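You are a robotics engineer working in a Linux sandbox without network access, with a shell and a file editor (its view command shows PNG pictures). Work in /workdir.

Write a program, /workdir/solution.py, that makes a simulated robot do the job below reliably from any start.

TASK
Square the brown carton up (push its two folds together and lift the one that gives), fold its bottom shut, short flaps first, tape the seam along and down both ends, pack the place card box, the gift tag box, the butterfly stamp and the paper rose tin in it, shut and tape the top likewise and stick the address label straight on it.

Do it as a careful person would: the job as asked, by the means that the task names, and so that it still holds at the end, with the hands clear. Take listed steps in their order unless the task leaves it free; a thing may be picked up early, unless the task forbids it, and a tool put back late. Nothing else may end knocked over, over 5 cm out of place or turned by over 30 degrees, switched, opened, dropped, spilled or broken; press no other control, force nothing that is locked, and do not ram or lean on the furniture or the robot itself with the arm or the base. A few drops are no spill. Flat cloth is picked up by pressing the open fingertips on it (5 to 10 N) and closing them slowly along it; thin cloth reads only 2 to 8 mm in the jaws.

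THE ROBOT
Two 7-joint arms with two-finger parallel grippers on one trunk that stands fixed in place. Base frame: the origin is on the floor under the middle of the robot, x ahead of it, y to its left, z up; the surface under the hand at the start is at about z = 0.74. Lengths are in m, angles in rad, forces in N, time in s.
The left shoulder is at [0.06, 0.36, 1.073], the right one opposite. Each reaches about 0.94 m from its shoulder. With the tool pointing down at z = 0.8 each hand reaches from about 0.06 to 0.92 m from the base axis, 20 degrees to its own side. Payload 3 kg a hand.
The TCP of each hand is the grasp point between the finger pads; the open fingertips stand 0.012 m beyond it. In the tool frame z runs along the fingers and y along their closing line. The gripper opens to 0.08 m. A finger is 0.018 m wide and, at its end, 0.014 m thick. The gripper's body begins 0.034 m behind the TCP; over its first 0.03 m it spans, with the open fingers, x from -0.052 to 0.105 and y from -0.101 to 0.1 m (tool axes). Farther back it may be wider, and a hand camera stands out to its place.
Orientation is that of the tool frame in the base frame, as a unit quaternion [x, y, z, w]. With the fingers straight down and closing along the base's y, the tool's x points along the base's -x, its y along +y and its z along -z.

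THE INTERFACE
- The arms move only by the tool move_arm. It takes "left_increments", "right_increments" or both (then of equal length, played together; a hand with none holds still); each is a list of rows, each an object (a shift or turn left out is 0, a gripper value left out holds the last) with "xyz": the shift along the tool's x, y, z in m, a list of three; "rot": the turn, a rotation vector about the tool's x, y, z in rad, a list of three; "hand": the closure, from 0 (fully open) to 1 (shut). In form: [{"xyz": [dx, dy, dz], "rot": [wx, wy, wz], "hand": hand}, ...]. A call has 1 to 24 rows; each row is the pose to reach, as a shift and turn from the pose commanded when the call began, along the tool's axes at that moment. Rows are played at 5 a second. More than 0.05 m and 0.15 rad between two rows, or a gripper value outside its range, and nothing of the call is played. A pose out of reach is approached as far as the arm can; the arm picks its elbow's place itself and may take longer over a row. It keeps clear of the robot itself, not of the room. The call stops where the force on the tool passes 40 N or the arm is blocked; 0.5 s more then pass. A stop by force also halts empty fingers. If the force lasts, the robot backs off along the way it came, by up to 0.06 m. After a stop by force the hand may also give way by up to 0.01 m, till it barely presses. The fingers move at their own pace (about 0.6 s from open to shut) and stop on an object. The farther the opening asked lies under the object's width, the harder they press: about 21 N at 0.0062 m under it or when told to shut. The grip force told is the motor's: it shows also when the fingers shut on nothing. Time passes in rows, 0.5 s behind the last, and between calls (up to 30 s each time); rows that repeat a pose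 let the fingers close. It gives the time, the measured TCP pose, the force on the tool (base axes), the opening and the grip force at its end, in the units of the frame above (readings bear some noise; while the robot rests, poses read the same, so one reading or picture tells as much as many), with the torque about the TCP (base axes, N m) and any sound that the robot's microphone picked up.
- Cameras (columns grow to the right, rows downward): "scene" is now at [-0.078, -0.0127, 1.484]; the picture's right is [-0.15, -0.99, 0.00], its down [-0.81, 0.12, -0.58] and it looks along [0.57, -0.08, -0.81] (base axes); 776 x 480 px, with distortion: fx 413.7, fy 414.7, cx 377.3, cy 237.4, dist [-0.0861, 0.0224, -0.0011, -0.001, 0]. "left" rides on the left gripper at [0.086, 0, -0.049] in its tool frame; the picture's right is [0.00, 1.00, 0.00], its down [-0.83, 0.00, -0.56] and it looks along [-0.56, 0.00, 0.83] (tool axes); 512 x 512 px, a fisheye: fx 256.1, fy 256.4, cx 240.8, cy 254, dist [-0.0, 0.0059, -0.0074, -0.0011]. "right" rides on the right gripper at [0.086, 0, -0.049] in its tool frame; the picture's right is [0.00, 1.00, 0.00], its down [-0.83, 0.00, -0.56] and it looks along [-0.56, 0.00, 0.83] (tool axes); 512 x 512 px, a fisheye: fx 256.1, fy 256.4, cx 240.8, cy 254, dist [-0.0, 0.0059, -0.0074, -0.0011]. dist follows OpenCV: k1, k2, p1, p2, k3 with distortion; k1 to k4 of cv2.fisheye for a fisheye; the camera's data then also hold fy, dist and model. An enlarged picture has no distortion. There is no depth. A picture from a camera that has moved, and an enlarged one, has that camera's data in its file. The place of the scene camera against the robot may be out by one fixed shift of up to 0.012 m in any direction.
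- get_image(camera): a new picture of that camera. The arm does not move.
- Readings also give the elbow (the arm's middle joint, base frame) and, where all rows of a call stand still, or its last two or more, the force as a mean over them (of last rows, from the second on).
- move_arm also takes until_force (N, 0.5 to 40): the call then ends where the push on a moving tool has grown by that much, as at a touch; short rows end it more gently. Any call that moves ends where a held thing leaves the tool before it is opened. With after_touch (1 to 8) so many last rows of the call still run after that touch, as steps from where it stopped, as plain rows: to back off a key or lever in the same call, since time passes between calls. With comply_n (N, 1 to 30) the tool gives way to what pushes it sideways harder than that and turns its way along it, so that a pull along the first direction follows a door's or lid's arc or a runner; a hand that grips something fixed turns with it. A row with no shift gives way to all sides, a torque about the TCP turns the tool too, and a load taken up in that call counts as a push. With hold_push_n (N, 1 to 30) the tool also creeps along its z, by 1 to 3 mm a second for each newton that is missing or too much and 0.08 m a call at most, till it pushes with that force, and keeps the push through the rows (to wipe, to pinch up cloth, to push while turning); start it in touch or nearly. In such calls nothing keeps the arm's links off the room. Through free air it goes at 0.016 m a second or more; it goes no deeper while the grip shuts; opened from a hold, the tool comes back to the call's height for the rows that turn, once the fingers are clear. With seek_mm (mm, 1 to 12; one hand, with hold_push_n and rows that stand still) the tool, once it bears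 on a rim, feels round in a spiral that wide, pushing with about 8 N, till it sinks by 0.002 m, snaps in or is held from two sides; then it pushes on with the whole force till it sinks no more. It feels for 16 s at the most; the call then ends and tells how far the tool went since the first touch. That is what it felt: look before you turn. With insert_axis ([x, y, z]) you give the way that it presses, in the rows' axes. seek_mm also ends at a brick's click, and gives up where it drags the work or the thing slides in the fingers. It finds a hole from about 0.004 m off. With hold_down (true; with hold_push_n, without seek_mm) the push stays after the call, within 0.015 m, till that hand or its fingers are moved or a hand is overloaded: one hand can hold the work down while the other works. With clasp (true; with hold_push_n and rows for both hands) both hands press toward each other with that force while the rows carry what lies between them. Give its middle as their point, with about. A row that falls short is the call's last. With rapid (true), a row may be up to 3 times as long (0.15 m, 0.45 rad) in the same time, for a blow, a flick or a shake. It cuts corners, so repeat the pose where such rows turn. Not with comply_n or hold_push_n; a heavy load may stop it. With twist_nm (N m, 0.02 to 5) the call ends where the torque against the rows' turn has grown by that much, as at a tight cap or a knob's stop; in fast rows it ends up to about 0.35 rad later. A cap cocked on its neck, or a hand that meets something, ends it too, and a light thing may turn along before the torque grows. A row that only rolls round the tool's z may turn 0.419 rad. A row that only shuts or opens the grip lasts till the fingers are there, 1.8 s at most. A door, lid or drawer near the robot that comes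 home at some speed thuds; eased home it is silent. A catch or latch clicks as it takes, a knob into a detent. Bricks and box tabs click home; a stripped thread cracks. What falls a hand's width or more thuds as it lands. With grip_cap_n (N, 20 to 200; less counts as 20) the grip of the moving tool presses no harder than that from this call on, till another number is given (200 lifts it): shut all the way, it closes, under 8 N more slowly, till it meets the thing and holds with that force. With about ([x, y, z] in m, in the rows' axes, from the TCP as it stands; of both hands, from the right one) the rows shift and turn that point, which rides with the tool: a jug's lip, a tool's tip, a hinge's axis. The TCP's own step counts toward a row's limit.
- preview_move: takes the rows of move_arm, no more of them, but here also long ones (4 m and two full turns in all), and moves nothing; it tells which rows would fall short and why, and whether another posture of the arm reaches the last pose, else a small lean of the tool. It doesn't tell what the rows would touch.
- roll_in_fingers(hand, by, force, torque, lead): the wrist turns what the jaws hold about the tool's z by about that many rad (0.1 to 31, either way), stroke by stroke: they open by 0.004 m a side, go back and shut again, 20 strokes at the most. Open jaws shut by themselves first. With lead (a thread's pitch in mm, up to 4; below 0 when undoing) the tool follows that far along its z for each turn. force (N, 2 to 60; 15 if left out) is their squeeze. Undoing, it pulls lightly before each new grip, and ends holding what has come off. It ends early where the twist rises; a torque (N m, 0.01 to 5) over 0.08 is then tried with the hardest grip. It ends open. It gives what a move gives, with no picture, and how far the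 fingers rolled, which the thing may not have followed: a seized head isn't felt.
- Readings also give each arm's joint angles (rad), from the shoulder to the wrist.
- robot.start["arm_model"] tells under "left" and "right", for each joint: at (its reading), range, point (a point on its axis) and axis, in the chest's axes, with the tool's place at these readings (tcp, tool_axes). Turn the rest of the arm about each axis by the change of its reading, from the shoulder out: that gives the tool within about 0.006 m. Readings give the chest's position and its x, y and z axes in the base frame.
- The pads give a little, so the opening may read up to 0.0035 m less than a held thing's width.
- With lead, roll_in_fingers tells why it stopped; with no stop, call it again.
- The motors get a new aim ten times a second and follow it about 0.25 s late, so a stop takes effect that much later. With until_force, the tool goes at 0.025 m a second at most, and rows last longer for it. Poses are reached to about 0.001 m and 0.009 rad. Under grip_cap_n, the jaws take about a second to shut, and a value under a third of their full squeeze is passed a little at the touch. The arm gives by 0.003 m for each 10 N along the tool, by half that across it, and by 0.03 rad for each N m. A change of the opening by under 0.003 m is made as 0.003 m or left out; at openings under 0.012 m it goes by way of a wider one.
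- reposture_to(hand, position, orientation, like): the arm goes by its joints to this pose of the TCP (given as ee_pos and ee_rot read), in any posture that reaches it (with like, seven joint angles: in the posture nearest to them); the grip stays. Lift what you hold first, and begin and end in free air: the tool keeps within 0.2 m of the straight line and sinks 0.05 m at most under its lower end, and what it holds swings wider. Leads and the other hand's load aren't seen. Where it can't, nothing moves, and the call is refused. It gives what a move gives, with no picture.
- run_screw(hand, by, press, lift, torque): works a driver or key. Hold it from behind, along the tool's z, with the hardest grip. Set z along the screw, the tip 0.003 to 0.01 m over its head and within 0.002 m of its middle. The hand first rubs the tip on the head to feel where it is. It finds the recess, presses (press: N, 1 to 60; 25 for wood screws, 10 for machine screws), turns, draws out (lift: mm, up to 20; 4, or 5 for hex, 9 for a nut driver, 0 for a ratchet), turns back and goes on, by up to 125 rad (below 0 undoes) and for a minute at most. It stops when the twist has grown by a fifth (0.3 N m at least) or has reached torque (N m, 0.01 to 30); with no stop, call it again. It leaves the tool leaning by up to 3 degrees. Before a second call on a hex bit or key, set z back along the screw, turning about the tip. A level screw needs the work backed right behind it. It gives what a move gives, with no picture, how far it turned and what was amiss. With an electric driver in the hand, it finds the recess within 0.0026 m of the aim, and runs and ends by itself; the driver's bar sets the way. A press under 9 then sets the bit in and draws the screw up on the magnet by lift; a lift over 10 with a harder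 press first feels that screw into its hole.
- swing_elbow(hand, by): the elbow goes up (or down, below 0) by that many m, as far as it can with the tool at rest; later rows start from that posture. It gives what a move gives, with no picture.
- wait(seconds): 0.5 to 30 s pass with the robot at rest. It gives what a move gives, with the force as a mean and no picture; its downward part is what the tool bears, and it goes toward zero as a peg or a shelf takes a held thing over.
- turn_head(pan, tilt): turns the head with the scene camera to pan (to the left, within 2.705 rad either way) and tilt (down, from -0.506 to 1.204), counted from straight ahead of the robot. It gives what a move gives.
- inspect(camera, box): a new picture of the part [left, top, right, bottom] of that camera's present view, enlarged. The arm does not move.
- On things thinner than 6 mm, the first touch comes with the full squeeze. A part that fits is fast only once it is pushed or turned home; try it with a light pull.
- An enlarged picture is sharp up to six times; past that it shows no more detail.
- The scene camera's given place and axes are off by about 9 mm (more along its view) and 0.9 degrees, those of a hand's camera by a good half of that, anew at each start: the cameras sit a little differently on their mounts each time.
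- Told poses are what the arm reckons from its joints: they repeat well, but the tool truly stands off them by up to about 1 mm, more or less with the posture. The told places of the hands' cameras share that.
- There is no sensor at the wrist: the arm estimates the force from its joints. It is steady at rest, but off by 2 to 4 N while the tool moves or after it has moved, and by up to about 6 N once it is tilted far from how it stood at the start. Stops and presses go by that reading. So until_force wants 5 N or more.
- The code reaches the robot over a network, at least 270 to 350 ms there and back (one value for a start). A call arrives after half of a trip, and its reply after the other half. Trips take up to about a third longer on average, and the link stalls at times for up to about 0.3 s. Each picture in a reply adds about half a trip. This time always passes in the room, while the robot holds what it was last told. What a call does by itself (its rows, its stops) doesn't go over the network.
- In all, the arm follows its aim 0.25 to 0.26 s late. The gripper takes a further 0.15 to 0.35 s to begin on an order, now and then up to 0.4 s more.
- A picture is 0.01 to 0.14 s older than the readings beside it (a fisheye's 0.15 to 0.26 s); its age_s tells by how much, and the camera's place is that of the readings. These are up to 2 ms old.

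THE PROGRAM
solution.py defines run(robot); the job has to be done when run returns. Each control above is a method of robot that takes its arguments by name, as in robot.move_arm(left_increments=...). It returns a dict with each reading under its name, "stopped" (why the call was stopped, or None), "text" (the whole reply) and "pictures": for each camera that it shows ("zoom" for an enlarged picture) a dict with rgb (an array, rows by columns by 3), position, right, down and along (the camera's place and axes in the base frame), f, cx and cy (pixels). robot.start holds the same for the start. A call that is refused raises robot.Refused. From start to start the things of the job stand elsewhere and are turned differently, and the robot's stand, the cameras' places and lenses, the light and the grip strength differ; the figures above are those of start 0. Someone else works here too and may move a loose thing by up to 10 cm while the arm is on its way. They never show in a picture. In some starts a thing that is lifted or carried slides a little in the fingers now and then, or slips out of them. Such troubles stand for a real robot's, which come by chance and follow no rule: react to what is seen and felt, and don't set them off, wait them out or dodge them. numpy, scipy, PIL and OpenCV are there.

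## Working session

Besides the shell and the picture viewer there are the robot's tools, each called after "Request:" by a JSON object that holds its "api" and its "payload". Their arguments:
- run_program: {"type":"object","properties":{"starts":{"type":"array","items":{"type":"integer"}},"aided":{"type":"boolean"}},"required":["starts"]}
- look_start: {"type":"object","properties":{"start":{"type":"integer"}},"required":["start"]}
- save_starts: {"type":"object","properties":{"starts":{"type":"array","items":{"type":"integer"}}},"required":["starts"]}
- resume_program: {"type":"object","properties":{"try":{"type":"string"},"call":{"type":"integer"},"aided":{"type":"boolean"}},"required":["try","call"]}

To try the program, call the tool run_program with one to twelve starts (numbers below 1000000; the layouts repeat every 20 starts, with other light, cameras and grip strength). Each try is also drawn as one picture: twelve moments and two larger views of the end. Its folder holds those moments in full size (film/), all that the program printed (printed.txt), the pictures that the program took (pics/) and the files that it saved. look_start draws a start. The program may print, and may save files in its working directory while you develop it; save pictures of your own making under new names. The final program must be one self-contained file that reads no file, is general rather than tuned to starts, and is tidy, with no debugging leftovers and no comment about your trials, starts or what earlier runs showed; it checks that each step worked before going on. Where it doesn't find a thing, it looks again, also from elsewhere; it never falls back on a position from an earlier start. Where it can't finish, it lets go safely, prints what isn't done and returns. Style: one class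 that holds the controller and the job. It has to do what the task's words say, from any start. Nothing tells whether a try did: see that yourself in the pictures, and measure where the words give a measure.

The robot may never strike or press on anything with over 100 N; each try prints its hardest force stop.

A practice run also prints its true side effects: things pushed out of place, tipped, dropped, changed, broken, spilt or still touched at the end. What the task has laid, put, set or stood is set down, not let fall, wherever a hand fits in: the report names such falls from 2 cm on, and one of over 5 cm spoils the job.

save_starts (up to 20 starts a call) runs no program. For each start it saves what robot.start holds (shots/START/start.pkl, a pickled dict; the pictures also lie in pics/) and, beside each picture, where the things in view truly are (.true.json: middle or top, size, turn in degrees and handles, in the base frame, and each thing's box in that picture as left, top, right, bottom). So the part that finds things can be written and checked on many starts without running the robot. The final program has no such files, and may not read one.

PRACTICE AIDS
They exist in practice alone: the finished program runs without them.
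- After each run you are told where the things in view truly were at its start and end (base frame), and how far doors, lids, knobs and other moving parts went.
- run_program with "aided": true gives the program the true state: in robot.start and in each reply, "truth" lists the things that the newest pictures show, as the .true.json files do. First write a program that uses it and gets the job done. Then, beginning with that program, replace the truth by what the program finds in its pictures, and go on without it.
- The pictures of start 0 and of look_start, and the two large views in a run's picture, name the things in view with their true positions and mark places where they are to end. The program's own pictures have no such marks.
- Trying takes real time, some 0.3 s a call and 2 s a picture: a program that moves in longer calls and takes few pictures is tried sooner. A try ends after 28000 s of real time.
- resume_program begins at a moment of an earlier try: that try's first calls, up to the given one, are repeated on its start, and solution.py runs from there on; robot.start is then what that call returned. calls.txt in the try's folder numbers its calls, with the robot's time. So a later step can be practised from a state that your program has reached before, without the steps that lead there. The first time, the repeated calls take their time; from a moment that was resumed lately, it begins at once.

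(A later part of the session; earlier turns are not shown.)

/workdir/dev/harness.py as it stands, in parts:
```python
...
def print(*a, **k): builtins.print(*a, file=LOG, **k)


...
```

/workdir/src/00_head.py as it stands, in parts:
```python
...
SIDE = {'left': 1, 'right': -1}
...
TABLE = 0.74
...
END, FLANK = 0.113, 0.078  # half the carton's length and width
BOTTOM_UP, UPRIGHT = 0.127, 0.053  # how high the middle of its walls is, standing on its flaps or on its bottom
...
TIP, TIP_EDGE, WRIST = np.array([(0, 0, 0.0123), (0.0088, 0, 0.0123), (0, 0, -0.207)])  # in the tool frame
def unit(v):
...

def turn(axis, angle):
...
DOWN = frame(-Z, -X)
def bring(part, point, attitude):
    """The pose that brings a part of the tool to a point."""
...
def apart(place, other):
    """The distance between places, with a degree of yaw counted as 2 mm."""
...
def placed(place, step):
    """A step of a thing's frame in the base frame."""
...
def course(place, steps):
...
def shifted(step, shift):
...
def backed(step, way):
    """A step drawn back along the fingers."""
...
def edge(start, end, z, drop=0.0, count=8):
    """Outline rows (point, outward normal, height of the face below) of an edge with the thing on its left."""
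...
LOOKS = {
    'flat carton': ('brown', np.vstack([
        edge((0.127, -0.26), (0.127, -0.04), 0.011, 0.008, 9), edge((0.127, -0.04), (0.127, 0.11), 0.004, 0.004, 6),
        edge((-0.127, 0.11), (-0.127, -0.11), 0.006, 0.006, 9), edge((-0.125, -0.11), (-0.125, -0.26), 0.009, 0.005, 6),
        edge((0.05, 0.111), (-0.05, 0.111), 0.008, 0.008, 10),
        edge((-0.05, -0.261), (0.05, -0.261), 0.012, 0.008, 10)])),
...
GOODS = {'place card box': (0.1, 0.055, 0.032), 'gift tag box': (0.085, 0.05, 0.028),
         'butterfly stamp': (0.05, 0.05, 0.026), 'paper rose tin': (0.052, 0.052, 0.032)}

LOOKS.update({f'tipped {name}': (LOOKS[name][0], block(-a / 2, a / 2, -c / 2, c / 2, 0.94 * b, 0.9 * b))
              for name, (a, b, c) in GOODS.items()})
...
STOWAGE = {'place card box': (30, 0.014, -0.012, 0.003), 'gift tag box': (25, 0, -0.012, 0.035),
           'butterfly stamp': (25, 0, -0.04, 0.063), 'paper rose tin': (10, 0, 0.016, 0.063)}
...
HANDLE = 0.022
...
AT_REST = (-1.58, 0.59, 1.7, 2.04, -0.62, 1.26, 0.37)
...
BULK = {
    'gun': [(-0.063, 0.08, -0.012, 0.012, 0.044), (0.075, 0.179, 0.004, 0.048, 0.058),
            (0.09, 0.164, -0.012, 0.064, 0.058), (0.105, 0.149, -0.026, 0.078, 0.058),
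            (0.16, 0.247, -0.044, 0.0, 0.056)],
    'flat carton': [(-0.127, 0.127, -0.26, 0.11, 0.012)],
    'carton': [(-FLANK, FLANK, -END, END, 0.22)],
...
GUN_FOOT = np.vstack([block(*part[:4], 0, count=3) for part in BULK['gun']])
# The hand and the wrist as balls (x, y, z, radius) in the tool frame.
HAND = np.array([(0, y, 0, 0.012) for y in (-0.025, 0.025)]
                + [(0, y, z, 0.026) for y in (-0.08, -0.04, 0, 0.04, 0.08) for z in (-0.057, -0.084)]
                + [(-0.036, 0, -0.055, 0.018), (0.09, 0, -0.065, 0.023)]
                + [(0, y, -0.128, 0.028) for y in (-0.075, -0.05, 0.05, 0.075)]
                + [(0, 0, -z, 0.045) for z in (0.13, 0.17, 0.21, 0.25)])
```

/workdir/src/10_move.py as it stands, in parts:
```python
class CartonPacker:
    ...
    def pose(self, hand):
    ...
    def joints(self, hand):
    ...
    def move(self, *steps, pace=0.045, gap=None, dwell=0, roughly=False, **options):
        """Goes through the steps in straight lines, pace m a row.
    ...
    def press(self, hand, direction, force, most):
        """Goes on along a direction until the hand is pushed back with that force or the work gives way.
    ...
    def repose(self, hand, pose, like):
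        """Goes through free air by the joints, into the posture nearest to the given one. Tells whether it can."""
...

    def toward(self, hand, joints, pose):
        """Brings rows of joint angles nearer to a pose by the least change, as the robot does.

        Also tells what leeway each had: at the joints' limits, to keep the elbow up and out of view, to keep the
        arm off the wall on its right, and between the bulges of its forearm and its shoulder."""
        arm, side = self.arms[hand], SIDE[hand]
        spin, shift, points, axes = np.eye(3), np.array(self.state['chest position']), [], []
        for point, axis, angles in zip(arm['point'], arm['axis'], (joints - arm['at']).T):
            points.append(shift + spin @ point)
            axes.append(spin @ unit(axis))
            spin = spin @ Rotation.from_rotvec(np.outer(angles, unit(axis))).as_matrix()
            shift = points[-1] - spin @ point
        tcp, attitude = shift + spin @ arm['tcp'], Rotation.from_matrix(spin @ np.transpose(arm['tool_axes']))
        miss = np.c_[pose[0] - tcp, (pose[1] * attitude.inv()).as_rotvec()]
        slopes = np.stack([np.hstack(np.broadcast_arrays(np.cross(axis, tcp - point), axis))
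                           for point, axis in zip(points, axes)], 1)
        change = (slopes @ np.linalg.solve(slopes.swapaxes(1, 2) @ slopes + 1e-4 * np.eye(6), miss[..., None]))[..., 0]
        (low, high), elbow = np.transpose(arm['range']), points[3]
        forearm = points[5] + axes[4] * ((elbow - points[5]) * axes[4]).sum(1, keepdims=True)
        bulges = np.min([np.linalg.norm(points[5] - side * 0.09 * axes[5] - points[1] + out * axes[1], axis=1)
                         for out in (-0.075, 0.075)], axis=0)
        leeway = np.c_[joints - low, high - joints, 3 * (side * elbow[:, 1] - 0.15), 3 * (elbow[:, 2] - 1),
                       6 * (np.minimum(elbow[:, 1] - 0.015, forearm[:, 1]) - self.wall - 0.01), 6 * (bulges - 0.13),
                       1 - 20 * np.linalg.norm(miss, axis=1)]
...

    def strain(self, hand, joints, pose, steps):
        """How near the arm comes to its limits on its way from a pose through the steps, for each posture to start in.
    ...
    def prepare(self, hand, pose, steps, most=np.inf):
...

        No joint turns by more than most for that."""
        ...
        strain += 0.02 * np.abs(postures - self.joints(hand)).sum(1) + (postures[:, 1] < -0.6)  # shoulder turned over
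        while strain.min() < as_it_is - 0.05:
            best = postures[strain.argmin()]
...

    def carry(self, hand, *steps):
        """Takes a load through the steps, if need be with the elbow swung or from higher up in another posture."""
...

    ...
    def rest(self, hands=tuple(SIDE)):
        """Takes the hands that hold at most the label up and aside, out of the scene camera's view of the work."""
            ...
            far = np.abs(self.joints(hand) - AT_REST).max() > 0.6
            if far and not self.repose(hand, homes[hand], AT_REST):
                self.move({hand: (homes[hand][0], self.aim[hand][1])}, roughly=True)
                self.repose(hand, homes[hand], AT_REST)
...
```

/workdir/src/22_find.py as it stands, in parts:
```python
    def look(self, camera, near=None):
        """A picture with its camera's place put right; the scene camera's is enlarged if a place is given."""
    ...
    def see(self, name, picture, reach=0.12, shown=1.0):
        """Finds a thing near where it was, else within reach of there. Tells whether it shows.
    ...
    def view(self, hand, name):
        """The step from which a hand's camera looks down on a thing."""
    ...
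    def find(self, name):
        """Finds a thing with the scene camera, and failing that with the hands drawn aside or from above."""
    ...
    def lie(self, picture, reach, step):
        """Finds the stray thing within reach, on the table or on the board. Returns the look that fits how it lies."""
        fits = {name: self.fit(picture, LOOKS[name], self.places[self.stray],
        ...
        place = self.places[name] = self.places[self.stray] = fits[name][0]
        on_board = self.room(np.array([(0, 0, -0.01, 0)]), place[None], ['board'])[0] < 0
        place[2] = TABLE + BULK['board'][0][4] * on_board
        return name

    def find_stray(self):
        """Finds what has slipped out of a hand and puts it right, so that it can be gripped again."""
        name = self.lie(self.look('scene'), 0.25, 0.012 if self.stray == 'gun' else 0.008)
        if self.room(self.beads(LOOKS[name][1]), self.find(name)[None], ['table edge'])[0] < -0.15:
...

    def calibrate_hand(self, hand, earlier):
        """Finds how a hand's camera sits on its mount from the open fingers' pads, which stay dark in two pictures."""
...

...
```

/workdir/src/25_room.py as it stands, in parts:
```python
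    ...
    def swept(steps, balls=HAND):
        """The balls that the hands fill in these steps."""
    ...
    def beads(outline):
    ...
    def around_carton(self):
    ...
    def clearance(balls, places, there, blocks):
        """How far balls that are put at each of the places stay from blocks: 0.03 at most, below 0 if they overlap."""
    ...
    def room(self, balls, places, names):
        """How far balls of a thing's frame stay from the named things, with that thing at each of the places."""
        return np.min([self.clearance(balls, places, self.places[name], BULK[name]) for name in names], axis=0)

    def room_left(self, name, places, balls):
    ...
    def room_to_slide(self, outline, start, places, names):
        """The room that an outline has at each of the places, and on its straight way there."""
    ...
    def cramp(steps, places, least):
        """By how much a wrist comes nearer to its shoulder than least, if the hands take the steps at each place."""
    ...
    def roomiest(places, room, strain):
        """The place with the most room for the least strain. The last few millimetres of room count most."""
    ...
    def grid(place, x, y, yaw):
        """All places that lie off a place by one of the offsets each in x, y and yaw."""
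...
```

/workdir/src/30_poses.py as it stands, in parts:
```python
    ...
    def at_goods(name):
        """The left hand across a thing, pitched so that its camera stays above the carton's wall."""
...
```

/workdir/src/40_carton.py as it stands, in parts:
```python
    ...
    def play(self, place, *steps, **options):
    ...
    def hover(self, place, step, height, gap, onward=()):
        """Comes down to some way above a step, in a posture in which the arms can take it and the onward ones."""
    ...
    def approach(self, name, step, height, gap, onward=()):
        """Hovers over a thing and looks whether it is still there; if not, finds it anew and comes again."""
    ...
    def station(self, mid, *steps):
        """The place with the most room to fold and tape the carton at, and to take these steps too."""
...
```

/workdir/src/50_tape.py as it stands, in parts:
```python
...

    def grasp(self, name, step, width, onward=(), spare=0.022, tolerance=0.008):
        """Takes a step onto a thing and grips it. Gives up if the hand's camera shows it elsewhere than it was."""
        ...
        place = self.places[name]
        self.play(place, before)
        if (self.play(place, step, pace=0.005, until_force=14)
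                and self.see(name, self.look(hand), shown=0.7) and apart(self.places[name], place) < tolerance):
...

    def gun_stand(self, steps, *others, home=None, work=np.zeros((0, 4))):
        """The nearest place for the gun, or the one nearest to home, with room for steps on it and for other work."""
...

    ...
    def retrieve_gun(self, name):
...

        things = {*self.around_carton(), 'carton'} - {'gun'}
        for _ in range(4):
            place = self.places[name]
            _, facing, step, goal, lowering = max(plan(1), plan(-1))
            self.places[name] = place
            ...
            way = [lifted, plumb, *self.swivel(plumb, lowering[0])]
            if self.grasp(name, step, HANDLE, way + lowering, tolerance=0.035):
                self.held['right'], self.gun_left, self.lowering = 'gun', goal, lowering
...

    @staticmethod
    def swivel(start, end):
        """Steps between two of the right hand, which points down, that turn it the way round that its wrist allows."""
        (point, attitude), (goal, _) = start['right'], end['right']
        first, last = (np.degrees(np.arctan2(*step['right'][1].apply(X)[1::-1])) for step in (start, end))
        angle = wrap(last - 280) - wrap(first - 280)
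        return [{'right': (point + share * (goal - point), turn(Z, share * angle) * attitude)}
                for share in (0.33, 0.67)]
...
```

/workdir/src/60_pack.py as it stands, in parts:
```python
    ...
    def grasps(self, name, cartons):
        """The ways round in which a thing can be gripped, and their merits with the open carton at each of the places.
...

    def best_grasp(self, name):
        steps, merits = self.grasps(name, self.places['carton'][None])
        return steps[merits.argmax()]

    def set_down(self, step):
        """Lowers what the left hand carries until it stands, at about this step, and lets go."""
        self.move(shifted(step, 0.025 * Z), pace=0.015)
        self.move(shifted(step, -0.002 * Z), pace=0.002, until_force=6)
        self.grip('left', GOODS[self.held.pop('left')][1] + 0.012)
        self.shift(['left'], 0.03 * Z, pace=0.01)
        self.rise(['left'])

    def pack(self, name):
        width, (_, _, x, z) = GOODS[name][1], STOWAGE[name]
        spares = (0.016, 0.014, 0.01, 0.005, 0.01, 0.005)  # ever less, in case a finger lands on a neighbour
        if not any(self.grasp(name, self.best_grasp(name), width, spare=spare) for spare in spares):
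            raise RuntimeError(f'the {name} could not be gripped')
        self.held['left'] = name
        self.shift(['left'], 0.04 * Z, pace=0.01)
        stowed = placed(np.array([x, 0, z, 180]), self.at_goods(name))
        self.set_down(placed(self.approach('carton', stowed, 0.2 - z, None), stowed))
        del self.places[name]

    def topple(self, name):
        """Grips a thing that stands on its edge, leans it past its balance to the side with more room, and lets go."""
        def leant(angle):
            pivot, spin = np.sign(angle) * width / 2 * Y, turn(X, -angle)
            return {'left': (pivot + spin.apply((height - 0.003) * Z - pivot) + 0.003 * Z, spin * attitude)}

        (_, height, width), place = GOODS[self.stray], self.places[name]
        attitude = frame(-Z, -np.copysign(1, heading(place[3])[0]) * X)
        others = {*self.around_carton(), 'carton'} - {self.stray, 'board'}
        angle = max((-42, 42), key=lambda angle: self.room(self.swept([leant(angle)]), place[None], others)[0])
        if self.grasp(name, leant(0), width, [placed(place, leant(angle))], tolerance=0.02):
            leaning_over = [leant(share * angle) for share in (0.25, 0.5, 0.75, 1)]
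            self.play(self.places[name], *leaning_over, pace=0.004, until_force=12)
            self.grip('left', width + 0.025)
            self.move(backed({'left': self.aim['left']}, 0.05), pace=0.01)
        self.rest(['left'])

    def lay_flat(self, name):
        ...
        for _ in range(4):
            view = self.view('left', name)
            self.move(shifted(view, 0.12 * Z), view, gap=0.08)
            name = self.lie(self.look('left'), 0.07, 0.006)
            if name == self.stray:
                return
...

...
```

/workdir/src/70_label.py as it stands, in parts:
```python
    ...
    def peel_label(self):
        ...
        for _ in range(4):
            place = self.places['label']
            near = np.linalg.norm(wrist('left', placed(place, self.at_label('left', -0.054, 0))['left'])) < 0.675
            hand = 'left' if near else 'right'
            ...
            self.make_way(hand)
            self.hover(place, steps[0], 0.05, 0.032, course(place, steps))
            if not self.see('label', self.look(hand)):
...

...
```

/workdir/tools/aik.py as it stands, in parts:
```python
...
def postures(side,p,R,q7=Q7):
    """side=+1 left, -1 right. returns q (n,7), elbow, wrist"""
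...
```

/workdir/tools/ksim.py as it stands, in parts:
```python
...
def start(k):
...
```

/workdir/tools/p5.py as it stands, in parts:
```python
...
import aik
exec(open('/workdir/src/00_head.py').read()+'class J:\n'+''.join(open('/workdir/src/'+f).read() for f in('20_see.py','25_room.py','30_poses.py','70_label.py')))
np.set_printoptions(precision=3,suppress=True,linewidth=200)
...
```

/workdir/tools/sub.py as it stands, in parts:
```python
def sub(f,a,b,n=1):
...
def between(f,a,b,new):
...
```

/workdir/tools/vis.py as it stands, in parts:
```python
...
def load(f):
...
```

```bash
cd /workdir; cp -r src dev/src_ctx16; python3 - <<'E'
exec(open('/workdir/tools/sub.py').read())
between('10_move.py','    def toward(self','        slopes = ','''    def repose_by_halves(self, hand, pose, like):
        """Goes into a posture by way of the one halfway there, unless the tool sinks or swings far for that."""
        halfway, ends = (self.joints(hand) + like) / 2, np.array([self.aim[hand][0], pose[0]])
        _, _, (point,), attitude = self.chain(hand, halfway)
        return (point[2] > ends[:, 2].min() - 0.02 and np.linalg.norm(point - ends.mean(0)) < 0.25
                and self.repose(hand, (point, attitude[0]), halfway[0]) and self.repose(hand, pose, like))

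    def chain(self, hand, joints):
        """For rows of joint angles: a point on each joint's axis, the axes, the TCP and the tool's attitude."""
        arm, spin, shift, points, axes = self.arms[hand], np.eye(3), np.array(self.state['chest position']), [], []
        for point, axis, angles in zip(arm['point'], arm['axis'], (joints - arm['at']).T):
            points.append(shift + spin @ point)
            axes.append(spin @ unit(axis))
            spin = spin @ Rotation.from_rotvec(np.outer(angles, unit(axis))).as_matrix()
            shift = points[-1] - spin @ point
        return points, axes, shift + spin @ arm['tcp'], Rotation.from_matrix(spin @ np.transpose(arm['tool_axes']))

    def toward(self, hand, joints, pose):
        """Brings rows of joint angles nearer to a pose by the least change, as the robot does.

        Also tells what leeway each had: at the joints' limits, to keep the elbow up and out of view, to keep the
        arm off the wall on its right, and between the bulges of its forearm and its shoulder."""
        (points, axes, tcp, attitude), side = self.chain(hand, joints), SIDE[hand]
        miss = np.c_[pose[0] - tcp, (pose[1] * attitude.inv()).as_rotvec()]
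''')
sub('10_move.py',"np.transpose(arm['range']), points[3]","np.transpose(self.arms[hand]['range']), points[3]")
between('10_move.py','        while strain.min() < as_it_is - 0.05:','    def carry','''        better = []
        while strain.min() < as_it_is - 0.05:
            better.append(postures[strain.argmin()])
            strain[np.abs(postures - better[-1]).max(1) < 0.5] = np.inf
        if (any(self.repose(hand, pose, posture) for posture in better)
                or as_it_is > 2.5 and any(self.repose_by_halves(hand, pose, posture) for posture in better)):
            self.outsets[hand] = self.joints(hand)

''')
sub('10_move.py','''                self.repose(hand, homes[hand], AT_REST)
        self.move(homes)''','''                if not self.repose(hand, homes[hand], AT_REST):
                    self.repose_by_halves(hand, homes[hand], AT_REST)
        self.move(homes)''')

# sight / grasp / free
between('50_tape.py','    def grasp(self','        self.play(place, before)\n','''    def sight(self, name, step, height, gap, onward=()):
        """Hovers over a step onto a thing. Tells whether the hand's camera shows the thing where it was."""
        (hand,), place = step, self.places[name]
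        self.hover(place, step, height, gap, onward)
        if self.see(name, self.look(hand)):
            return apart(self.places[name], place) < 0.012
        self.rest()
        self.find(name)
        return False

    def grasp(self, name, step, width, onward=(), spare=0.022, tolerance=0.008):
        """Takes a step onto a thing and grips it. Gives up if the thing is elsewhere than it was."""
        (hand,), opening, before = step, width + spare, backed(step, 0.04)
        if not self.sight(name, step, 0.09, opening, onward):
            return False
        place = self.places[name]
''')
sub('50_tape.py','''    def gun_stand(''','''    def grippable(self, name, grasps, opening, carton):
        """Whether the hand has room for one of the grasps on a thing. If not, drags the thing to where it has."""
        (hand,), place, (foot, top) = grasps[0], self.places[name], DRAGGED[name]
        things = {*self.around_carton(), carton} - {name, self.stray, 'board'}
        places = self.grid(place, np.arange(-18, 19) * 0.007, np.arange(-18, 19) * 0.007, 0)
        way = apart(places, place)
        room = np.max([self.room_to_grip(step, opening, places, things) for step in grasps], axis=0)
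        if room[way.argmin()] > -0.001:
            return True
        level = self.on_board(places) if place[2] > TABLE else self.room_to_slide(foot, place, places, ['board'])
        room = np.min([room, level, self.room_to_slide(foot, place, places, things),
                       self.room(np.array([(*top[:2], -0.01, 0.02)]), places, ['table edge'])], axis=0)
        goal = self.roomiest(places, room, 0.1 * way + self.cramp(grasps[:1], places, 0.3) / 4)
        steps = {(yaw, tilt): self.on_top(hand, top, yaw - place[3], tilt)
                 for yaw in range(-180, 180, 20) for tilt in (-40, -20, 0, 20)}
        merits = {key: min(*self.room(self.swept([step]), np.array([place, goal]), things), 0.012)
                  - np.hypot(key[0] / 4, key[1]) / 8000 for key, step in steps.items()}
        step = steps[max(merits, key=merits.get)]
        if self.sight(name, step, 0.09, 0, [placed(goal, step)]):
            self.play(self.places[name], shifted(step, 0.03 * Z))
            self.play(self.places[name], shifted(step, 0.006 * Z), pace=0.005, until_force=10)
            self.press(hand, -Z, 10, 0.025)
            self.shift([hand], (goal - self.places[name])[:3], pace=0.005)
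            self.places[name] = np.append(goal[:3], self.places[name][3])
            self.shift([hand], 0.03 * Z, pace=0.01)
        return False

    def gun_stand(''')
sub('50_tape.py','''            if self.grasp(name, step, HANDLE, way + lowering, tolerance=0.035):''','''            if (self.grippable(name, [step], 2 * HANDLE, 'carton')
                    and self.grasp(name, step, HANDLE, way + lowering, tolerance=0.035)):''')
sub('50_tape.py','''        for _ in range(4):
            place = self.places[name]
            _, facing''','''        for _ in range(5):
            place = self.places[name]
            _, facing''')
between('70_label.py','            self.hover(place, steps[0], 0.05, 0.032',"                place = self.places['label']\n                self.play(place, *steps[:2]","            if self.sight('label', steps[0], 0.05, 0.032, course(place, steps)):\n")

sub('30_poses.py','''    @staticmethod
    def at_label(''','''    @staticmethod
    def on_top(hand, point, yaw, tilt):
        """The shut fingertips on a point, the hand leaning toward its camera by an angle."""
        return {hand: bring(TIP + np.sign(tilt) * (TIP_EDGE - TIP), point, turn(Z, yaw) * DOWN * turn(Y, -tilt))}

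    @staticmethod
    def at_label(''')

sub('25_room.py','''        return np.min([self.clearance(balls, places, self.places[name], BULK[name]) for name in names], axis=0)
''','''        return np.min([self.clearance(balls, places, self.places[name.replace('open ', '')], BULK[name])
                       for name in names], axis=0)

    def room_to_grip(self, step, opening, places, names):
        """The room that the hand has to take a step with its fingers that far open."""
        fingertips = [(x, y * (opening / 2 + 0.007), 0.005, 0.007) for x in (-0.004, 0.004) for y in (-1, 1)]
        return self.room(self.swept([step, backed(step, 0.04)], np.vstack([HAND, fingertips])), places, names)

    def on_board(self, places):
        """How far the places are in from the board's edge."""
        return -self.room(np.array([(0, 0, -0.01, 0)]), places, ['board'])
''')
sub('22_find.py','''        on_board = self.room(np.array([(0, 0, -0.01, 0)]), place[None], ['board'])[0] < 0
        place[2] = TABLE + BULK['board'][0][4] * on_board
''','''        place[2] = TABLE + BULK['board'][0][4] * (self.on_board(place[None])[0] > 0)
''')
sub('00_head.py','''# The hand and the wrist as balls''','''# What may have to be dragged: the outline on which it slides, and the point on its top that is pressed.
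DRAGGED = {'gun': (GUN_FOOT, (0.12, 0, 0.058)), 'upturned gun': (GUN_FOOT[:, :3] * (1, -1, 1), (0.12, 0, 0.058)),
           **{name: (outline[:, :3] * (1, 1, 0), outline[:, :3].mean(0))
              for name, (_, outline) in LOOKS.items() if name.endswith(tuple(GOODS))}}
# The hand and the wrist as balls''')
E
cat > /tmp/g.py <<'E'
import sys; sys.argv=['x']; __name__='m'
exec(open('/workdir/tools/ksim.py').read())
class K2(K):
    def pack(s,name):
        steps,merits=s.grasps(name,s.places['carton'][None]); st=steps[merits.argmax()]; p=s.places[name][None]
        print('  ',name[:6],'nb %.3f'%s.room_to_grip(st,GOODS[name][1]+0.016,p,{*s.around_carton(),'table edge'}-{name,'board'})[0],'carton %.3f'%s.room_to_grip(st,GOODS[name][1]+0.016,p,['open carton'])[0],end=''); del s.places[name]
for k in range(20):
    s=start(k); s.__class__=K2; s.places['carton']=s.station(UPRIGHT); print(k,end='')
    for n in GOODS: s.pack(n)
    print()
E
python3 tools/build.py 0 14; python3 /tmp/g.py
```

```text
Traceback (most recent call last):
  File "/tmp/g.py", line 8, in <module>
    s=start(k); s.__class__=K2; s.places['carton']=s.station(UPRIGHT); print(k,end='')
                                                   ~~~~~~~~~^^^^^^^^^
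  File "<string>", line 1115, in station
  File "<string>", line 828, in cramp
ValueError: zero-size array to reduction operation minimum which has no identity
```

```bash
cd /workdir; sed -n '/def stand_up/,/def turn_on/p' src/40_carton.py; cat > /tmp/g.py <<'E'
import sys; sys.argv=['x']; __name__='m'
exec(open('/workdir/tools/ksim.py').read())
import re
for k in range(20):
  for d in [d for d in sorted(glob.glob('/workdir/runs/09[23]*_start*')+glob.glob('/workdir/runs/08[23]*_start*')) if int(d.split('start')[-1])%20==k and glob.glob(d+'/state_7.pkl')][-1:]:
    s=start(k); s.__dict__.update({a:b for a,b in pickle.load(open(d+'/state_7.pkl','rb'))[0].items() if a=='places'}); print(k,end='')
    for name in GOODS:
        steps,merits=s.grasps(name,s.places['carton'][None]); st=steps[merits.argmax()]; p=s.places[name][None]
        print('  ',name[:6],'nb %.3f'%s.room_to_grip(st,GOODS[name][1]+0.016,p,{*s.around_carton()}-{name,'board'})[0],'carton %.3f'%s.room_to_grip(st,GOODS[name][1]+0.016,p,['open carton'])[0],end=''); del s.places[name]
    print()
E
python3 /tmp/g.py
```

```text
    def stand_up(self):
        gun = self.places['gun']
        self.places['gun'] = self.gun_stand([self.at_gun(*GUN_HELD)])
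        self.places['site'] = self.station(BOTTOM_UP, self.clasp(STAND_UP, 90, 0.015), self.clasp(LAY_DOWN, 0, 0.015))
        self.places['gun'] = gun
        self.roll_over(STAND_UP, self.places['site'], standing(BOTTOM_UP, 0, True))

    def lay_down(self):
        places = self.grid(self.places['carton'], np.arange(-8, 13) * 0.01, np.arange(-8, 9) * 0.01,
                           np.arange(-2, 7) * 5)
        steps = [self.clasp(LAY_DOWN, 90, 0.015), self.clasp(SET_UPRIGHT, 0, 0.015)]
        room = np.min([self.room(self.swept(steps), places, self.around_carton()),
                       self.room(self.beads(block(-0.127, 0.053, -END, END, 0)), places, self.around_carton()),
                       self.room(self.beads(block(-0.06, 0.053, -END, END, 0)), places, ['table edge'])], axis=0)
        strain = (0.06 * np.linalg.norm((places - (0.55, 0.05, TABLE, -5)) * (1, 0.5, 0, 0.003), axis=1)
                  + self.cramp(steps, places, 0.3) / 4)
        self.roll_over(LAY_DOWN, self.roomiest(places, room, strain), lying(LID, 87.5, 90))

    def set_upright(self):
        self.places['site'] = self.station(UPRIGHT, self.clasp(SET_UPRIGHT, 90, 0.015))
        self.roll_over(SET_UPRIGHT, self.places['site'], standing(UPRIGHT, 0, True))

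    def turn_on(self, mid, diagonal, yaw, onward):
0   place  nb 0.020 carton 0.030   gift t nb 0.030 carton 0.030   butter nb 0.017 carton 0.026   paper  nb 0.030 carton 0.021
1   place  nb 0.021 carton 0.030   gift t nb 0.030 carton 0.030   butter nb 0.010 carton 0.030   paper  nb 0.030 carton 0.030
2   place  nb 0.019 carton 0.030   gift t nb 0.030 carton 0.030   butter nb 0.015 carton 0.030   paper  nb 0.030 carton 0.030
3   place  nb 0.018 carton 0.030   gift t nb 0.030 carton 0.030   butter nb 0.009 carton 0.030   paper  nb 0.030 carton 0.030
4   place  nb 0.019 carton 0.030   gift t nb 0.030 carton 0.030   butter nb 0.010 carton 0.030   paper  nb 0.030 carton 0.030
5   place  nb 0.020 carton 0.030   gift t nb 0.030 carton 0.020   butter nb 0.030 carton 0.030   paper  nb 0.030 carton 0.030
6   place  nb 0.020 carton 0.030   gift t nb 0.030 carton 0.030   butter nb 0.010 carton 0.030   paper  nb 0.030 carton 0.030
10   place  nb 0.020 carton 0.030   gift t nb 0.022 carton 0.018   butter nb 0.010 carton 0.030   paper  nb 0.030 carton 0.030
11   place  nb 0.020 carton 0.030   gift t nb 0.030 carton 0.030   butter nb 0.030 carton 0.030   paper  nb 0.030 carton 0.030
12   place  nb 0.018 carton 0.030   gift t nb 0.030 carton 0.030   butter nb 0.017 carton 0.030   paper  nb 0.030 carton 0.030
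13   place  nb 0.019 carton 0.030   gift t nb 0.030 carton 0.030   butter nb 0.030 carton 0.030   paper  nb 0.030 carton 0.030
14   place  nb 0.019 carton 0.020   gift t nb 0.030 carton 0.030   butter nb 0.017 carton 0.028   paper  nb 0.030 carton 0.030
15   place  nb 0.018 carton 0.030   gift t nb 0.030 carton 0.030   butter nb 0.017 carton 0.030   paper  nb 0.030 carton 0.030
16   place  nb 0.019 carton 0.030   gift t nb 0.030 carton 0.030   butter nb 0.010 carton 0.030   paper  nb 0.030 carton 0.025
17   place  nb 0.020 carton 0.030   gift t nb 0.030 carton 0.030   butter nb 0.017 carton 0.030   paper  nb 0.030 carton 0.021
18   place  nb 0.020 carton 0.030   gift t nb 0.030 carton 0.030   butter nb 0.030 carton 0.030   paper  nb 0.030 carton 0.030
19   place  nb 0.019 carton 0.030   gift t nb 0.030 carton 0.030   butter nb 0.017 carton 0.030   paper  nb 0.030 carton 0.030
```

```bash
cd /workdir; python3 - <<'E'
exec(open('/workdir/tools/sub.py').read())
between('50_tape.py','    def grippable(','        if room[way','''    def grippable(self, name, grasp, opening, carton):
        """Whether the hand has room for a grasp on a thing. If not, it drags the thing by its top to where it has."""
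        (hand,), place, (foot, top) = grasp, self.places[name], DRAGGED[name]
        things = {*self.around_carton(), carton} - {name, self.stray, 'board'}
        places = self.grid(place, np.arange(-18, 19) * 0.007, np.arange(-18, 19) * 0.007, 0)
        room, way = self.room_to_grip(grasp, opening, places, things), apart(places, place)
''')
sub('50_tape.py','self.cramp(grasps[:1], places, 0.3)','self.cramp([grasp], places, 0.3)')
sub('50_tape.py','self.grippable(name, [step], 2 * HANDLE','self.grippable(name, step, 2 * HANDLE')
between('60_pack.py','    def best_grasp','    def set_down','''    def best_grasp(self, name):
        """The best way round as things lie now, when the fingers also have to get down between the goods."""
        steps, merits = self.grasps(name, self.places['carton'][None])
        place, others = self.places[name][None], self.around_carton() - {name, 'board'}
        rooms = [self.room_to_grip(step, GOODS[name][1] + SPARE, place, others) for step in steps]
        return steps[np.argmax(merits + 3 * np.minimum(rooms, 0))]

    def overlook(self, name):
        """A picture from above a thing, in which the goods that are still to be packed are found anew."""
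        self.hover(np.zeros(4), self.view('left', name), 0, 0.08)
        picture = self.look('left')
        for other in GOODS.keys() & self.places.keys() - {self.stray}:
            self.see(other, picture, shown=1.5)
        return picture

    def take(self, name):
        for _ in range(6):
            step, width = self.best_grasp(name), GOODS[name][1]
            if self.grippable(name, step, width + SPARE, 'open carton') and self.grasp(name, step, width, spare=SPARE):
                self.held['left'] = name
                return self.shift(['left'], 0.04 * Z, pace=0.01)
            self.overlook(name)
        raise RuntimeError(f'the {name} could not be gripped')

''')
between('60_pack.py','    def pack(','    def topple','''    def pack(self, name):
        if name in self.places:
            _, _, x, z = STOWAGE[name]
            stowed = placed(np.array([x, 0, z, 180]), self.at_goods(name))
            self.take(name)
            self.set_down(placed(self.approach('carton', stowed, 0.2 - z, None), stowed))
            del self.places[name]

    def fell_in(self):
        """Whether the stray thing has dropped into the carton: it slipped over it and shows nowhere around it."""
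        def over(name):
            return self.room(np.array([(0, 0, 0, 0)]), self.places[self.stray][None], [name])[0]

        slip = self.places[self.stray]
        if over('open carton') > 0.02:
            return False
        pictures = [self.look('scene')]
        self.hover(self.places['carton'], {'left': (np.array([0.03, END + 0.02, 0.3]), DOWN)}, 0, 0.08)
        pictures.append(self.look('left'))
        self.rest()
        for picture in pictures:
            if self.lie(picture, 0.2, 0.008)[1] > 0.7 and over('carton') > 0:
                return False
            self.places[self.stray] = slip
        return True

''')
between('60_pack.py',"            view = self.view('left', name)\n            self.move(shifted(view, 0.12 * Z), view","            if name == self.stray","            name, _ = self.lie(self.overlook(name), 0.07, 0.006)\n")
sub('60_pack.py','''        if self.grasp(name, leant(0), width, [placed(place, leant(angle))], tolerance=0.02):''','''        if (self.grippable(name, leant(0), width + SPARE, 'open carton')
                and self.grasp(name, leant(0), width, [placed(place, leant(angle))], SPARE, 0.02)):''')
sub('60_pack.py',"        for _ in range(4):\n            name, _","        for _ in range(5):\n            name, _")
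sub('22_find.py','''Returns the look that fits how it lies."""''','''Tells which look fits, and how well."""''')
sub('22_find.py',"[0] > 0)\n        return name\n","[0] > 0)\n        return name, fits[name][1]\n")
between('22_find.py',"        name = self.lie(self.look('scene'), 0.25","    def calibrate_hand",'''        if self.stray in GOODS and self.fell_in():
            del self.places[self.stray]
        else:
            name, _ = self.lie(self.look('scene'), 0.25, 0.012 if self.stray == 'gun' else 0.008)
            if self.room(self.beads(LOOKS[name][1]), self.find(name)[None], ['table edge'])[0] < -0.15:
                raise RuntimeError(f'the {name} has fallen off the table')
            (self.lay_flat if self.stray in GOODS else self.right_gun)(name)
        self.stray = None

''')
sub('00_head.py',"""LOOKS.update({f'tipped""","""SPARE = 0.016  # how much wider than that the fingers open

LOOKS.update({f'tipped""")
sub('00_head.py',"(0.052, 0.052, 0.032)}\n\nSPARE","(0.052, 0.052, 0.032)}\nSPARE")
E
python3 tools/build.py 0 14 -v grippable,P; sed -n '/def run(/,$p' dev/harness.py; ls -d runs/09[89]* runs/100*
```

```text
def run(robot):
    if 'arm_model' not in robot.start: robot.start['arm_model'] = pickle.loads(base64.b64decode(SAVED))[0]['arms']
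    s = Dev(robot)
    if SAVED:
        d, Dev.calls, Dev.truth = pickle.loads(base64.b64decode(SAVED)); s.wall = -0.8; s.__dict__.update(d)
    try:
        for k, (what, *actions) in list(enumerate(s.steps()))[FIRST:LAST]:
            if not all(s.attempt(a) for a in actions): raise RuntimeError('gave up: ' + what)
            if s.scene is not None: s.scene = {**s.scene, 'rgb': np.broadcast_to(np.uint8(0), s.scene['rgb'].shape)}
            s.dump(k + 1); Dev.elbow = 0
            print('== %d %s: call %d t %.0f' % (k + 1, what, Dev.calls, s.state['time_s']), s.places.get('carton', ''), s.folds() if 'carton' in s.places else '', s.err('carton') if 'carton' in s.places else 'wall %.2f' % s.wall)
            if 'pack' in what: print('   ', *['%s %s' % (n[:5], np.round(np.r_[turn(Z, -s.places['carton'][3]).apply(s.truth[n]['centre'] - s.places['carton'][:3]) * 1e3, s.truth[n]['yaw'] or 0, s.truth[n].get('tilt', 0)])) for n in GOODS if n not in s.places])
        if LAST > 13:
            s.look('scene', s.places['carton']); t = s.truth['address label']; f = s.truth['brown carton front top flap']; w = s.truth['brown carton']['yaw']
            print('LABEL off', np.round(turn(Z, -w).apply(np.array(t['centre']) - f['centre']) * 1e3), 'yaw', wrap(t['yaw'] - w - 90, 180), t['foot_top_z'])
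        EXTRA(s)
    except Exception:
        print('FAILED at call', Dev.calls, repr(sys.exc_info()[1]), [f.name + ':%d' % f.lineno for f in traceback.extract_tb(sys.exc_info()[2])[1:]])
        for h in SIDE: print(h, s.pose(h)[0], s.force(h), np.round(s.state[h + '_joint angles'], 2))
        s.look('scene')
    pickle.dump((Dev.jlog, robot.start.get('arm_model')), open('joints.pkl', 'wb'))
runs/098_start210
runs/098_start211
runs/098_start212
runs/098_start213
runs/098_start214
runs/098_start215
runs/098_start216
runs/098_start217
runs/098_start218
runs/098_start219
runs/099_start219
runs/100_start219
```

Request:
{"api": "run_program", "payload": {"starts": [212,216,218,219], "aided": true}}

```text
start 212: the program ran to its end; ended at 1254 s after 575 calls; force stops 0; side effects: none; picture: runs/104_start212/film.png
truly, at the start (base frame, m): brown carton middle [0.487, 0.25, 0.742], turned -83.0 degrees; place card box middle [0.551, 0.504, 0.762], turned 99.0 degrees; brown carton inside top [0.443, 0.245, 0.818], turned -83.0 degrees; gift tag box middle [0.534, 0.597, 0.76], turned 99.0 degrees; butterfly stamp middle [0.681, 0.524, 0.759], turned 104.0 degrees; paper rose tin middle [0.667, 0.617, 0.762], turned 99.0 degrees; address label middle [0.476, -0.317, 0.815], turned -105.0 degrees; carton leaflet middle [0.776, 0.078, 0.873], turned -95.0 degrees; brown carton back top flap middle [0.593, 0.111, 0.751], turned to 0.0 degrees (shut 90.0, open 0.0); order board middle [0.605, 0.56, 0.743], turned 99.0 degrees; brown carton back wall middle [0.505, 0.101, 0.751], turned to 178.0 degrees (shut 90.0, open 0.0); brown carton left wall middle [0.483, 0.285, 0.748], turned to 2.0 degrees (shut 90.0, open 0.0); brown carton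 left bottom flap middle [0.399, 0.275, 0.748], turned to 0.0 degrees (shut 90.0, open 0.0); red parcel tape gun middle [0.477, -0.132, 0.769], turned 10.0 degrees; brown carton left top flap middle [0.568, 0.295, 0.748], turned to 0.0 degrees (shut 90.0, open 0.0); brown carton back bottom flap middle [0.416, 0.091, 0.751], turned to 0.0 degrees (shut 90.0, open 0.0)
truly, at the end (base frame, m): brown carton middle [0.598, 0.167, 0.792], turned -107.0 degrees; address label middle [0.555, 0.166, 0.845], turned 163.0 degrees; brown carton left top flap middle [0.546, 0.256, 0.839], turned to 90.0 degrees (shut 90.0, open 0.0); brown carton left wall middle [0.556, 0.293, 0.792], turned to 87.5 degrees (shut 90.0, open 0.0); label feeder middle [0.501, -0.323, 0.777], turned -105.0 degrees; brown carton front top flap middle [0.561, 0.178, 0.843], turned to 90.3 degrees (shut 90.0, open 0.0); brown carton back top flap middle [0.486, 0.194, 0.843], turned to 90.1 degrees (shut 90.0, open 0.0); order board middle [0.605, 0.56, 0.743], turned 99.0 degrees; brown carton back wall middle [0.449, 0.205, 0.792], turned to 92.5 degrees (shut 90.0, open 0.0); brown carton right top flap middle [0.501, 0.116, 0.839], turned to 90.0 degrees (shut 90.0, open 0.0); tea towel middle [0.745, -0.586, 0.756], its own corners [[0.72, -0.513, 0.741], [0.617, -0.609, 0.741], [0.862, -0.639, 0.744], [0.793, -0.471, 0.742]], 28% lying open; red parcel tape gun middle [0.479, -0.12, 0.769], turned 14.0 degrees; brown carton right wall middle [0.491, 0.079, 0.792], turned to 87.5 degrees (shut 90.0, open 0.0); carton leaflet middle [0.776, 0.078, 0.873], turned -95.0 degrees
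truly, parts that move: brown carton back top flap turns from 90 (shut) to 0 (open) degrees: 0 at the start, -87.4 to 90.3 on the way, 90.1 at the end; brown carton back wall turns from 90 (shut) to 0 (open) degrees: 178 at the start, 46 to 178 on the way, 92.5 at the end; brown carton left wall turns from 90 (shut) to 0 (open) degrees: 2 at the start, 2 to 134 on the way, 87.5 at the end; brown carton left bottom flap turns from 90 (shut) to 0 (open) degrees: 0 at the start, 0 to 168.2 on the way, 89.7 at the end; brown carton left top flap turns from 90 (shut) to 0 (open) degrees: 0 at the start, 0 to 167.8 on the way, 90 at the end; brown carton back bottom flap turns from 90 (shut) to 0 (open) degrees: 0 at the start, 0 to 90.3 on the way, 90 at the end; brown carton front top flap turns from 90 (shut) to 0 (open) degrees: 0 at the start, -86.9 to 90.3 on the way, 90.3 at the end; brown carton front bottom flap turns from 90 (shut) to 0 (open) degrees: 0 at the start, 0 to 90.3 on the way, 90 at the end

start 216: the program ran to its end; ended at 1270 s after 558 calls; force stops 0; side effects: none; picture: runs/104_start216/film.png
truly, at the start (base frame, m): brown carton middle [0.51, 0.17, 0.742], turned -90.0 degrees; place card box middle [0.686, 0.567, 0.762], turned -45.0 degrees; brown carton inside top [0.465, 0.17, 0.818], turned -90.0 degrees; gift tag box middle [0.755, 0.503, 0.76], turned -45.0 degrees; butterfly stamp middle [0.593, 0.473, 0.759], turned -40.0 degrees; paper rose tin middle [0.66, 0.407, 0.762], turned -45.0 degrees; address label middle [0.544, -0.335, 0.815], turned -90.0 degrees; brown carton back wall middle [0.51, 0.02, 0.751], turned to 178.0 degrees (shut 90.0, open 0.0); brown carton back bottom flap middle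 [0.421, 0.02, 0.751], turned to 0.0 degrees (shut 90.0, open 0.0); brown carton back top flap middle [0.599, 0.02, 0.751], turned to 0.0 degrees (shut 90.0, open 0.0); brown carton front bottom flap middle [0.421, 0.17, 0.742], turned to 0.0 degrees (shut 90.0, open 0.0); brown carton left wall middle [0.51, 0.205, 0.748], turned to 2.0 degrees (shut 90.0, open 0.0); brown carton left bottom flap middle [0.425, 0.205, 0.748], turned to 0.0 degrees (shut 90.0, open 0.0); brown carton front top flap middle [0.599, 0.17, 0.742], turned to 0.0 degrees (shut 90.0, open 0.0); brown carton left top flap middle [0.595, 0.205, 0.748], turned to 0.0 degrees (shut 90.0, open 0.0); red parcel tape gun middle [0.53, -0.19, 0.769], turned 0.0 degrees
truly, at the end (base frame, m): brown carton middle [0.589, 0.205, 0.792], turned -109.0 degrees; paper rose tin middle [0.5, 0.231, 0.82], turned -153.0 degrees; address label middle [0.553, 0.223, 0.845], turned -19.0 degrees; brown carton left top flap middle [0.541, 0.296, 0.839], turned to 90.0 degrees (shut 90.0, open 0.0); brown carton left wall middle [0.552, 0.332, 0.792], turned to 87.5 degrees (shut 90.0, open 0.0); brown carton front top flap middle [0.553, 0.217, 0.843], turned to 90.3 degrees (shut 90.0, open 0.0); label feeder middle [0.57, -0.335, 0.777], turned -90.0 degrees; brown carton back top flap middle [0.478, 0.236, 0.843], turned to 90.1 degrees (shut 90.0, open 0.0); order board middle [0.676, 0.49, 0.743], turned -45.0 degrees; brown carton right top flap middle [0.491, 0.157, 0.839], turned to 90.9 degrees (shut 90.0, open 0.0); brown carton back wall middle [0.442, 0.248, 0.793], turned to 92.5 degrees (shut 90.0, open 0.0); red parcel tape gun middle [0.502, -0.191, 0.769], turned -7.0 degrees; brown carton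 front bottom flap middle [0.553, 0.217, 0.742], turned to 90.0 degrees (shut 90.0, open 0.0); brown carton back bottom flap middle [0.478, 0.236, 0.742], turned to 89.9 degrees (shut 90.0, open 0.0); brown carton right wall middle [0.48, 0.121, 0.792], turned to 87.5 degrees (shut 90.0, open 0.0); brown carton right bottom flap middle [0.491, 0.157, 0.745], turned to 89.7 degrees (shut 90.0, open 0.0)
truly, parts that move: brown carton back wall turns from 90 (shut) to 0 (open) degrees: 178 at the start, 45.3 to 178 on the way, 92.5 at the end; brown carton back bottom flap turns from 90 (shut) to 0 (open) degrees: 0 at the start, 0 to 90.3 on the way, 89.9 at the end; brown carton back top flap turns from 90 (shut) to 0 (open) degrees: 0 at the start, -86.5 to 90.3 on the way, 90.1 at the end; brown carton front bottom flap turns from 90 (shut) to 0 (open) degrees: 0 at the start, 0 to 90.3 on the way, 90 at the end; brown carton left wall turns from 90 (shut) to 0 (open) degrees: 2 at the start, 2 to 134.7 on the way, 87.5 at the end; brown carton left bottom flap turns from 90 (shut) to 0 (open) degrees: 0 at the start, 0 to 169.9 on the way, 89.7 at the end; brown carton front top flap turns from 90 (shut) to 0 (open) degrees: 0 at the start, -86.2 to 90.3 on the way, 90.3 at the end; brown carton left top flap turns from 90 (shut) to 0 (open) degrees: 0 at the start, 0 to 168.2 on the way, 90 at the end

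start 218: the program ran to its end; ended at 1279 s after 598 calls; force stops 0; side effects: none; picture: runs/104_start218/film.png
truly, at the start (base frame, m): brown carton middle [0.452, 0.01, 0.742], turned -79.0 degrees; place card box middle [0.463, 0.24, 0.762], turned 148.0 degrees; brown carton inside top [0.408, 0.001, 0.818], turned -79.0 degrees; gift tag box middle [0.382, 0.287, 0.76], turned 148.0 degrees; butterfly stamp middle [0.533, 0.352, 0.759], turned 153.0 degrees; paper rose tin middle [0.453, 0.402, 0.762], turned 148.0 degrees; address label middle [0.501, -0.527, 0.815], turned -70.0 degrees; order board middle [0.456, 0.317, 0.743], turned 148.0 degrees; carton leaflet middle [0.767, 0.033, 0.873], turned -94.0 degrees; brown carton back top flap middle [0.567, -0.121, 0.751], turned to 0.0 degrees (shut 90.0, open 0.0); brown carton left wall middle [0.445, 0.044, 0.748], turned to 2.0 degrees (shut 90.0, open 0.0); brown carton left top flap middle [0.528, 0.06, 0.748], turned to 0.0 degrees (shut 90.0, open 0.0); brown carton left bottom flap middle [0.362, 0.028, 0.748], turned to 0.0 degrees (shut 90.0, open 0.0); brown carton back wall middle [0.48, -0.138, 0.751], turned to 178.0 degrees (shut 90.0, open 0.0); brown carton front top flap middle [0.539, 0.026, 0.742], turned to 0.0 degrees (shut 90.0, open 0.0); red parcel tape gun middle [0.487, -0.323, 0.769], turned 6.0 degrees
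truly, at the end (base frame, m): brown carton middle [0.494, -0.009, 0.792], turned -107.0 degrees; paper rose tin middle [0.405, 0.014, 0.819], turned -35.0 degrees; address label middle [0.452, -0.001, 0.845], turned -18.0 degrees; label feeder middle [0.525, -0.518, 0.777], turned -70.0 degrees; red parcel tape gun middle [0.486, -0.322, 0.769], turned 5.0 degrees; order board middle [0.456, 0.317, 0.743], turned 148.0 degrees; brown carton left wall middle [0.453, 0.118, 0.792], turned to 87.5 degrees (shut 90.0, open 0.0); brown carton left top flap middle [0.443, 0.081, 0.839], turned to 90.0 degrees (shut 90.0, open 0.0)
truly, parts that move: brown carton back top flap turns from 90 (shut) to 0 (open) degrees: 0 at the start, -86.1 to 90.3 on the way, 90.1 at the end; brown carton left wall turns from 90 (shut) to 0 (open) degrees: 2 at the start, 2 to 135 on the way, 87.5 at the end; brown carton left top flap turns from 90 (shut) to 0 (open) degrees: 0 at the start, 0 to 165.4 on the way, 90 at the end; brown carton left bottom flap turns from 90 (shut) to 0 (open) degrees: 0 at the start, 0 to 171.1 on the way, 89.7 at the end; brown carton back wall turns from 90 (shut) to 0 (open) degrees: 178 at the start, 45 to 178 on the way, 92.5 at the end; brown carton front top flap turns from 90 (shut) to 0 (open) degrees: 0 at the start, -87 to 90.3 on the way, 90.3 at the end; brown carton back bottom flap turns from 90 (shut) to 0 (open) degrees: 0 at the start, 0 to 90.3 on the way, 90 at the end; brown carton right top flap turns from 90 (shut) to 0 (open) degrees: -0 at the start, -0 to 170.4 on the way, 91 at the end

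start 219: the program ran to its end; ended at 1315 s after 575 calls; force stops 0; side effects: none; picture: runs/104_start219/film.png
truly, at the start (base frame, m): brown carton middle [0.356, 0.149, 0.742], turned -85.0 degrees; place card box middle [0.442, 0.388, 0.762], turned 100.0 degrees; brown carton inside top [0.312, 0.146, 0.818], turned -85.0 degrees; gift tag box middle [0.423, 0.48, 0.76], turned 100.0 degrees; butterfly stamp middle [0.572, 0.41, 0.759], turned 105.0 degrees; paper rose tin middle [0.556, 0.502, 0.762], turned 100.0 degrees; address label middle [0.468, -0.418, 0.815], turned -94.0 degrees; carton leaflet middle [0.722, 0.074, 0.873], turned -83.0 degrees; brown carton back top flap middle [0.457, 0.008, 0.751], turned to 0.0 degrees (shut 90.0, open 0.0); order board middle [0.495, 0.444, 0.743], turned 100.0 degrees; brown carton back wall middle [0.369, 0.0, 0.751], turned to 178.0 degrees (shut 90.0, open 0.0); brown carton front top flap middle [0.445, 0.157, 0.742], turned to 0.0 degrees (shut 90.0, open 0.0); brown carton left top flap middle [0.438, 0.192, 0.748], turned to 0.0 degrees (shut 90.0, open 0.0); brown carton left wall middle [0.353, 0.184, 0.748], turned to 2.0 degrees (shut 90.0, open 0.0); red parcel tape gun middle [0.402, -0.231, 0.769], turned 0.0 degrees; brown carton back bottom flap middle [0.28, -0.008, 0.751], turned to 0.0 degrees (shut 90.0, open 0.0)
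truly, at the end (base frame, m): brown carton middle [0.498, 0.126, 0.792], turned -108.0 degrees; paper rose tin middle [0.411, 0.147, 0.819], turned -79.0 degrees; address label middle [0.456, 0.135, 0.845], turned -18.0 degrees; label feeder middle [0.494, -0.42, 0.777], turned -94.0 degrees; brown carton left top flap middle [0.447, 0.216, 0.839], turned to 90.0 degrees (shut 90.0, open 0.0); brown carton left wall middle [0.457, 0.253, 0.792], turned to 87.5 degrees (shut 90.0, open 0.0); order board middle [0.495, 0.444, 0.743], turned 100.0 degrees; brown carton front top flap middle [0.461, 0.138, 0.843], turned to 90.3 degrees (shut 90.0, open 0.0); red parcel tape gun middle [0.401, -0.231, 0.769], turned 2.0 degrees; brown carton back top flap middle [0.386, 0.155, 0.843], turned to 90.1 degrees (shut 90.0, open 0.0); carton leaflet middle [0.722, 0.074, 0.873], turned -83.0 degrees; tea towel middle [0.695, -0.686, 0.756], its own corners [[0.67, -0.613, 0.741], [0.567, -0.709, 0.741], [0.812, -0.739, 0.744], [0.743, -0.571, 0.742]], 28% lying open; brown carton back wall middle [0.349, 0.166, 0.793], turned to 92.5 degrees (shut 90.0, open 0.0); brown carton right top flap middle [0.4, 0.076, 0.839], turned to 90.3 degrees (shut 90.0, open 0.0)
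truly, parts that move: brown carton back top flap turns from 90 (shut) to 0 (open) degrees: 0 at the start, -87.1 to 90.3 on the way, 90.1 at the end; brown carton back wall turns from 90 (shut) to 0 (open) degrees: 178 at the start, 45.1 to 178 on the way, 92.5 at the end; brown carton front top flap turns from 90 (shut) to 0 (open) degrees: 0 at the start, -86.6 to 90.3 on the way, 90.3 at the end; brown carton left top flap turns from 90 (shut) to 0 (open) degrees: 0 at the start, 0 to 167.4 on the way, 90 at the end; brown carton left wall turns from 90 (shut) to 0 (open) degrees: 2 at the start, 2 to 134.9 on the way, 87.5 at the end; brown carton back bottom flap turns from 90 (shut) to 0 (open) degrees: 0 at the start, 0 to 90.3 on the way, 89.9 at the end; brown carton right wall turns from 90 (shut) to 0 (open) degrees: 2 at the start, 2 to 134.9 on the way, 87.5 at the end; brown carton right top flap turns from 90 (shut) to 0 (open) degrees: -0 at the start, -0 to 169.2 on the way, 90.3 at the end
```

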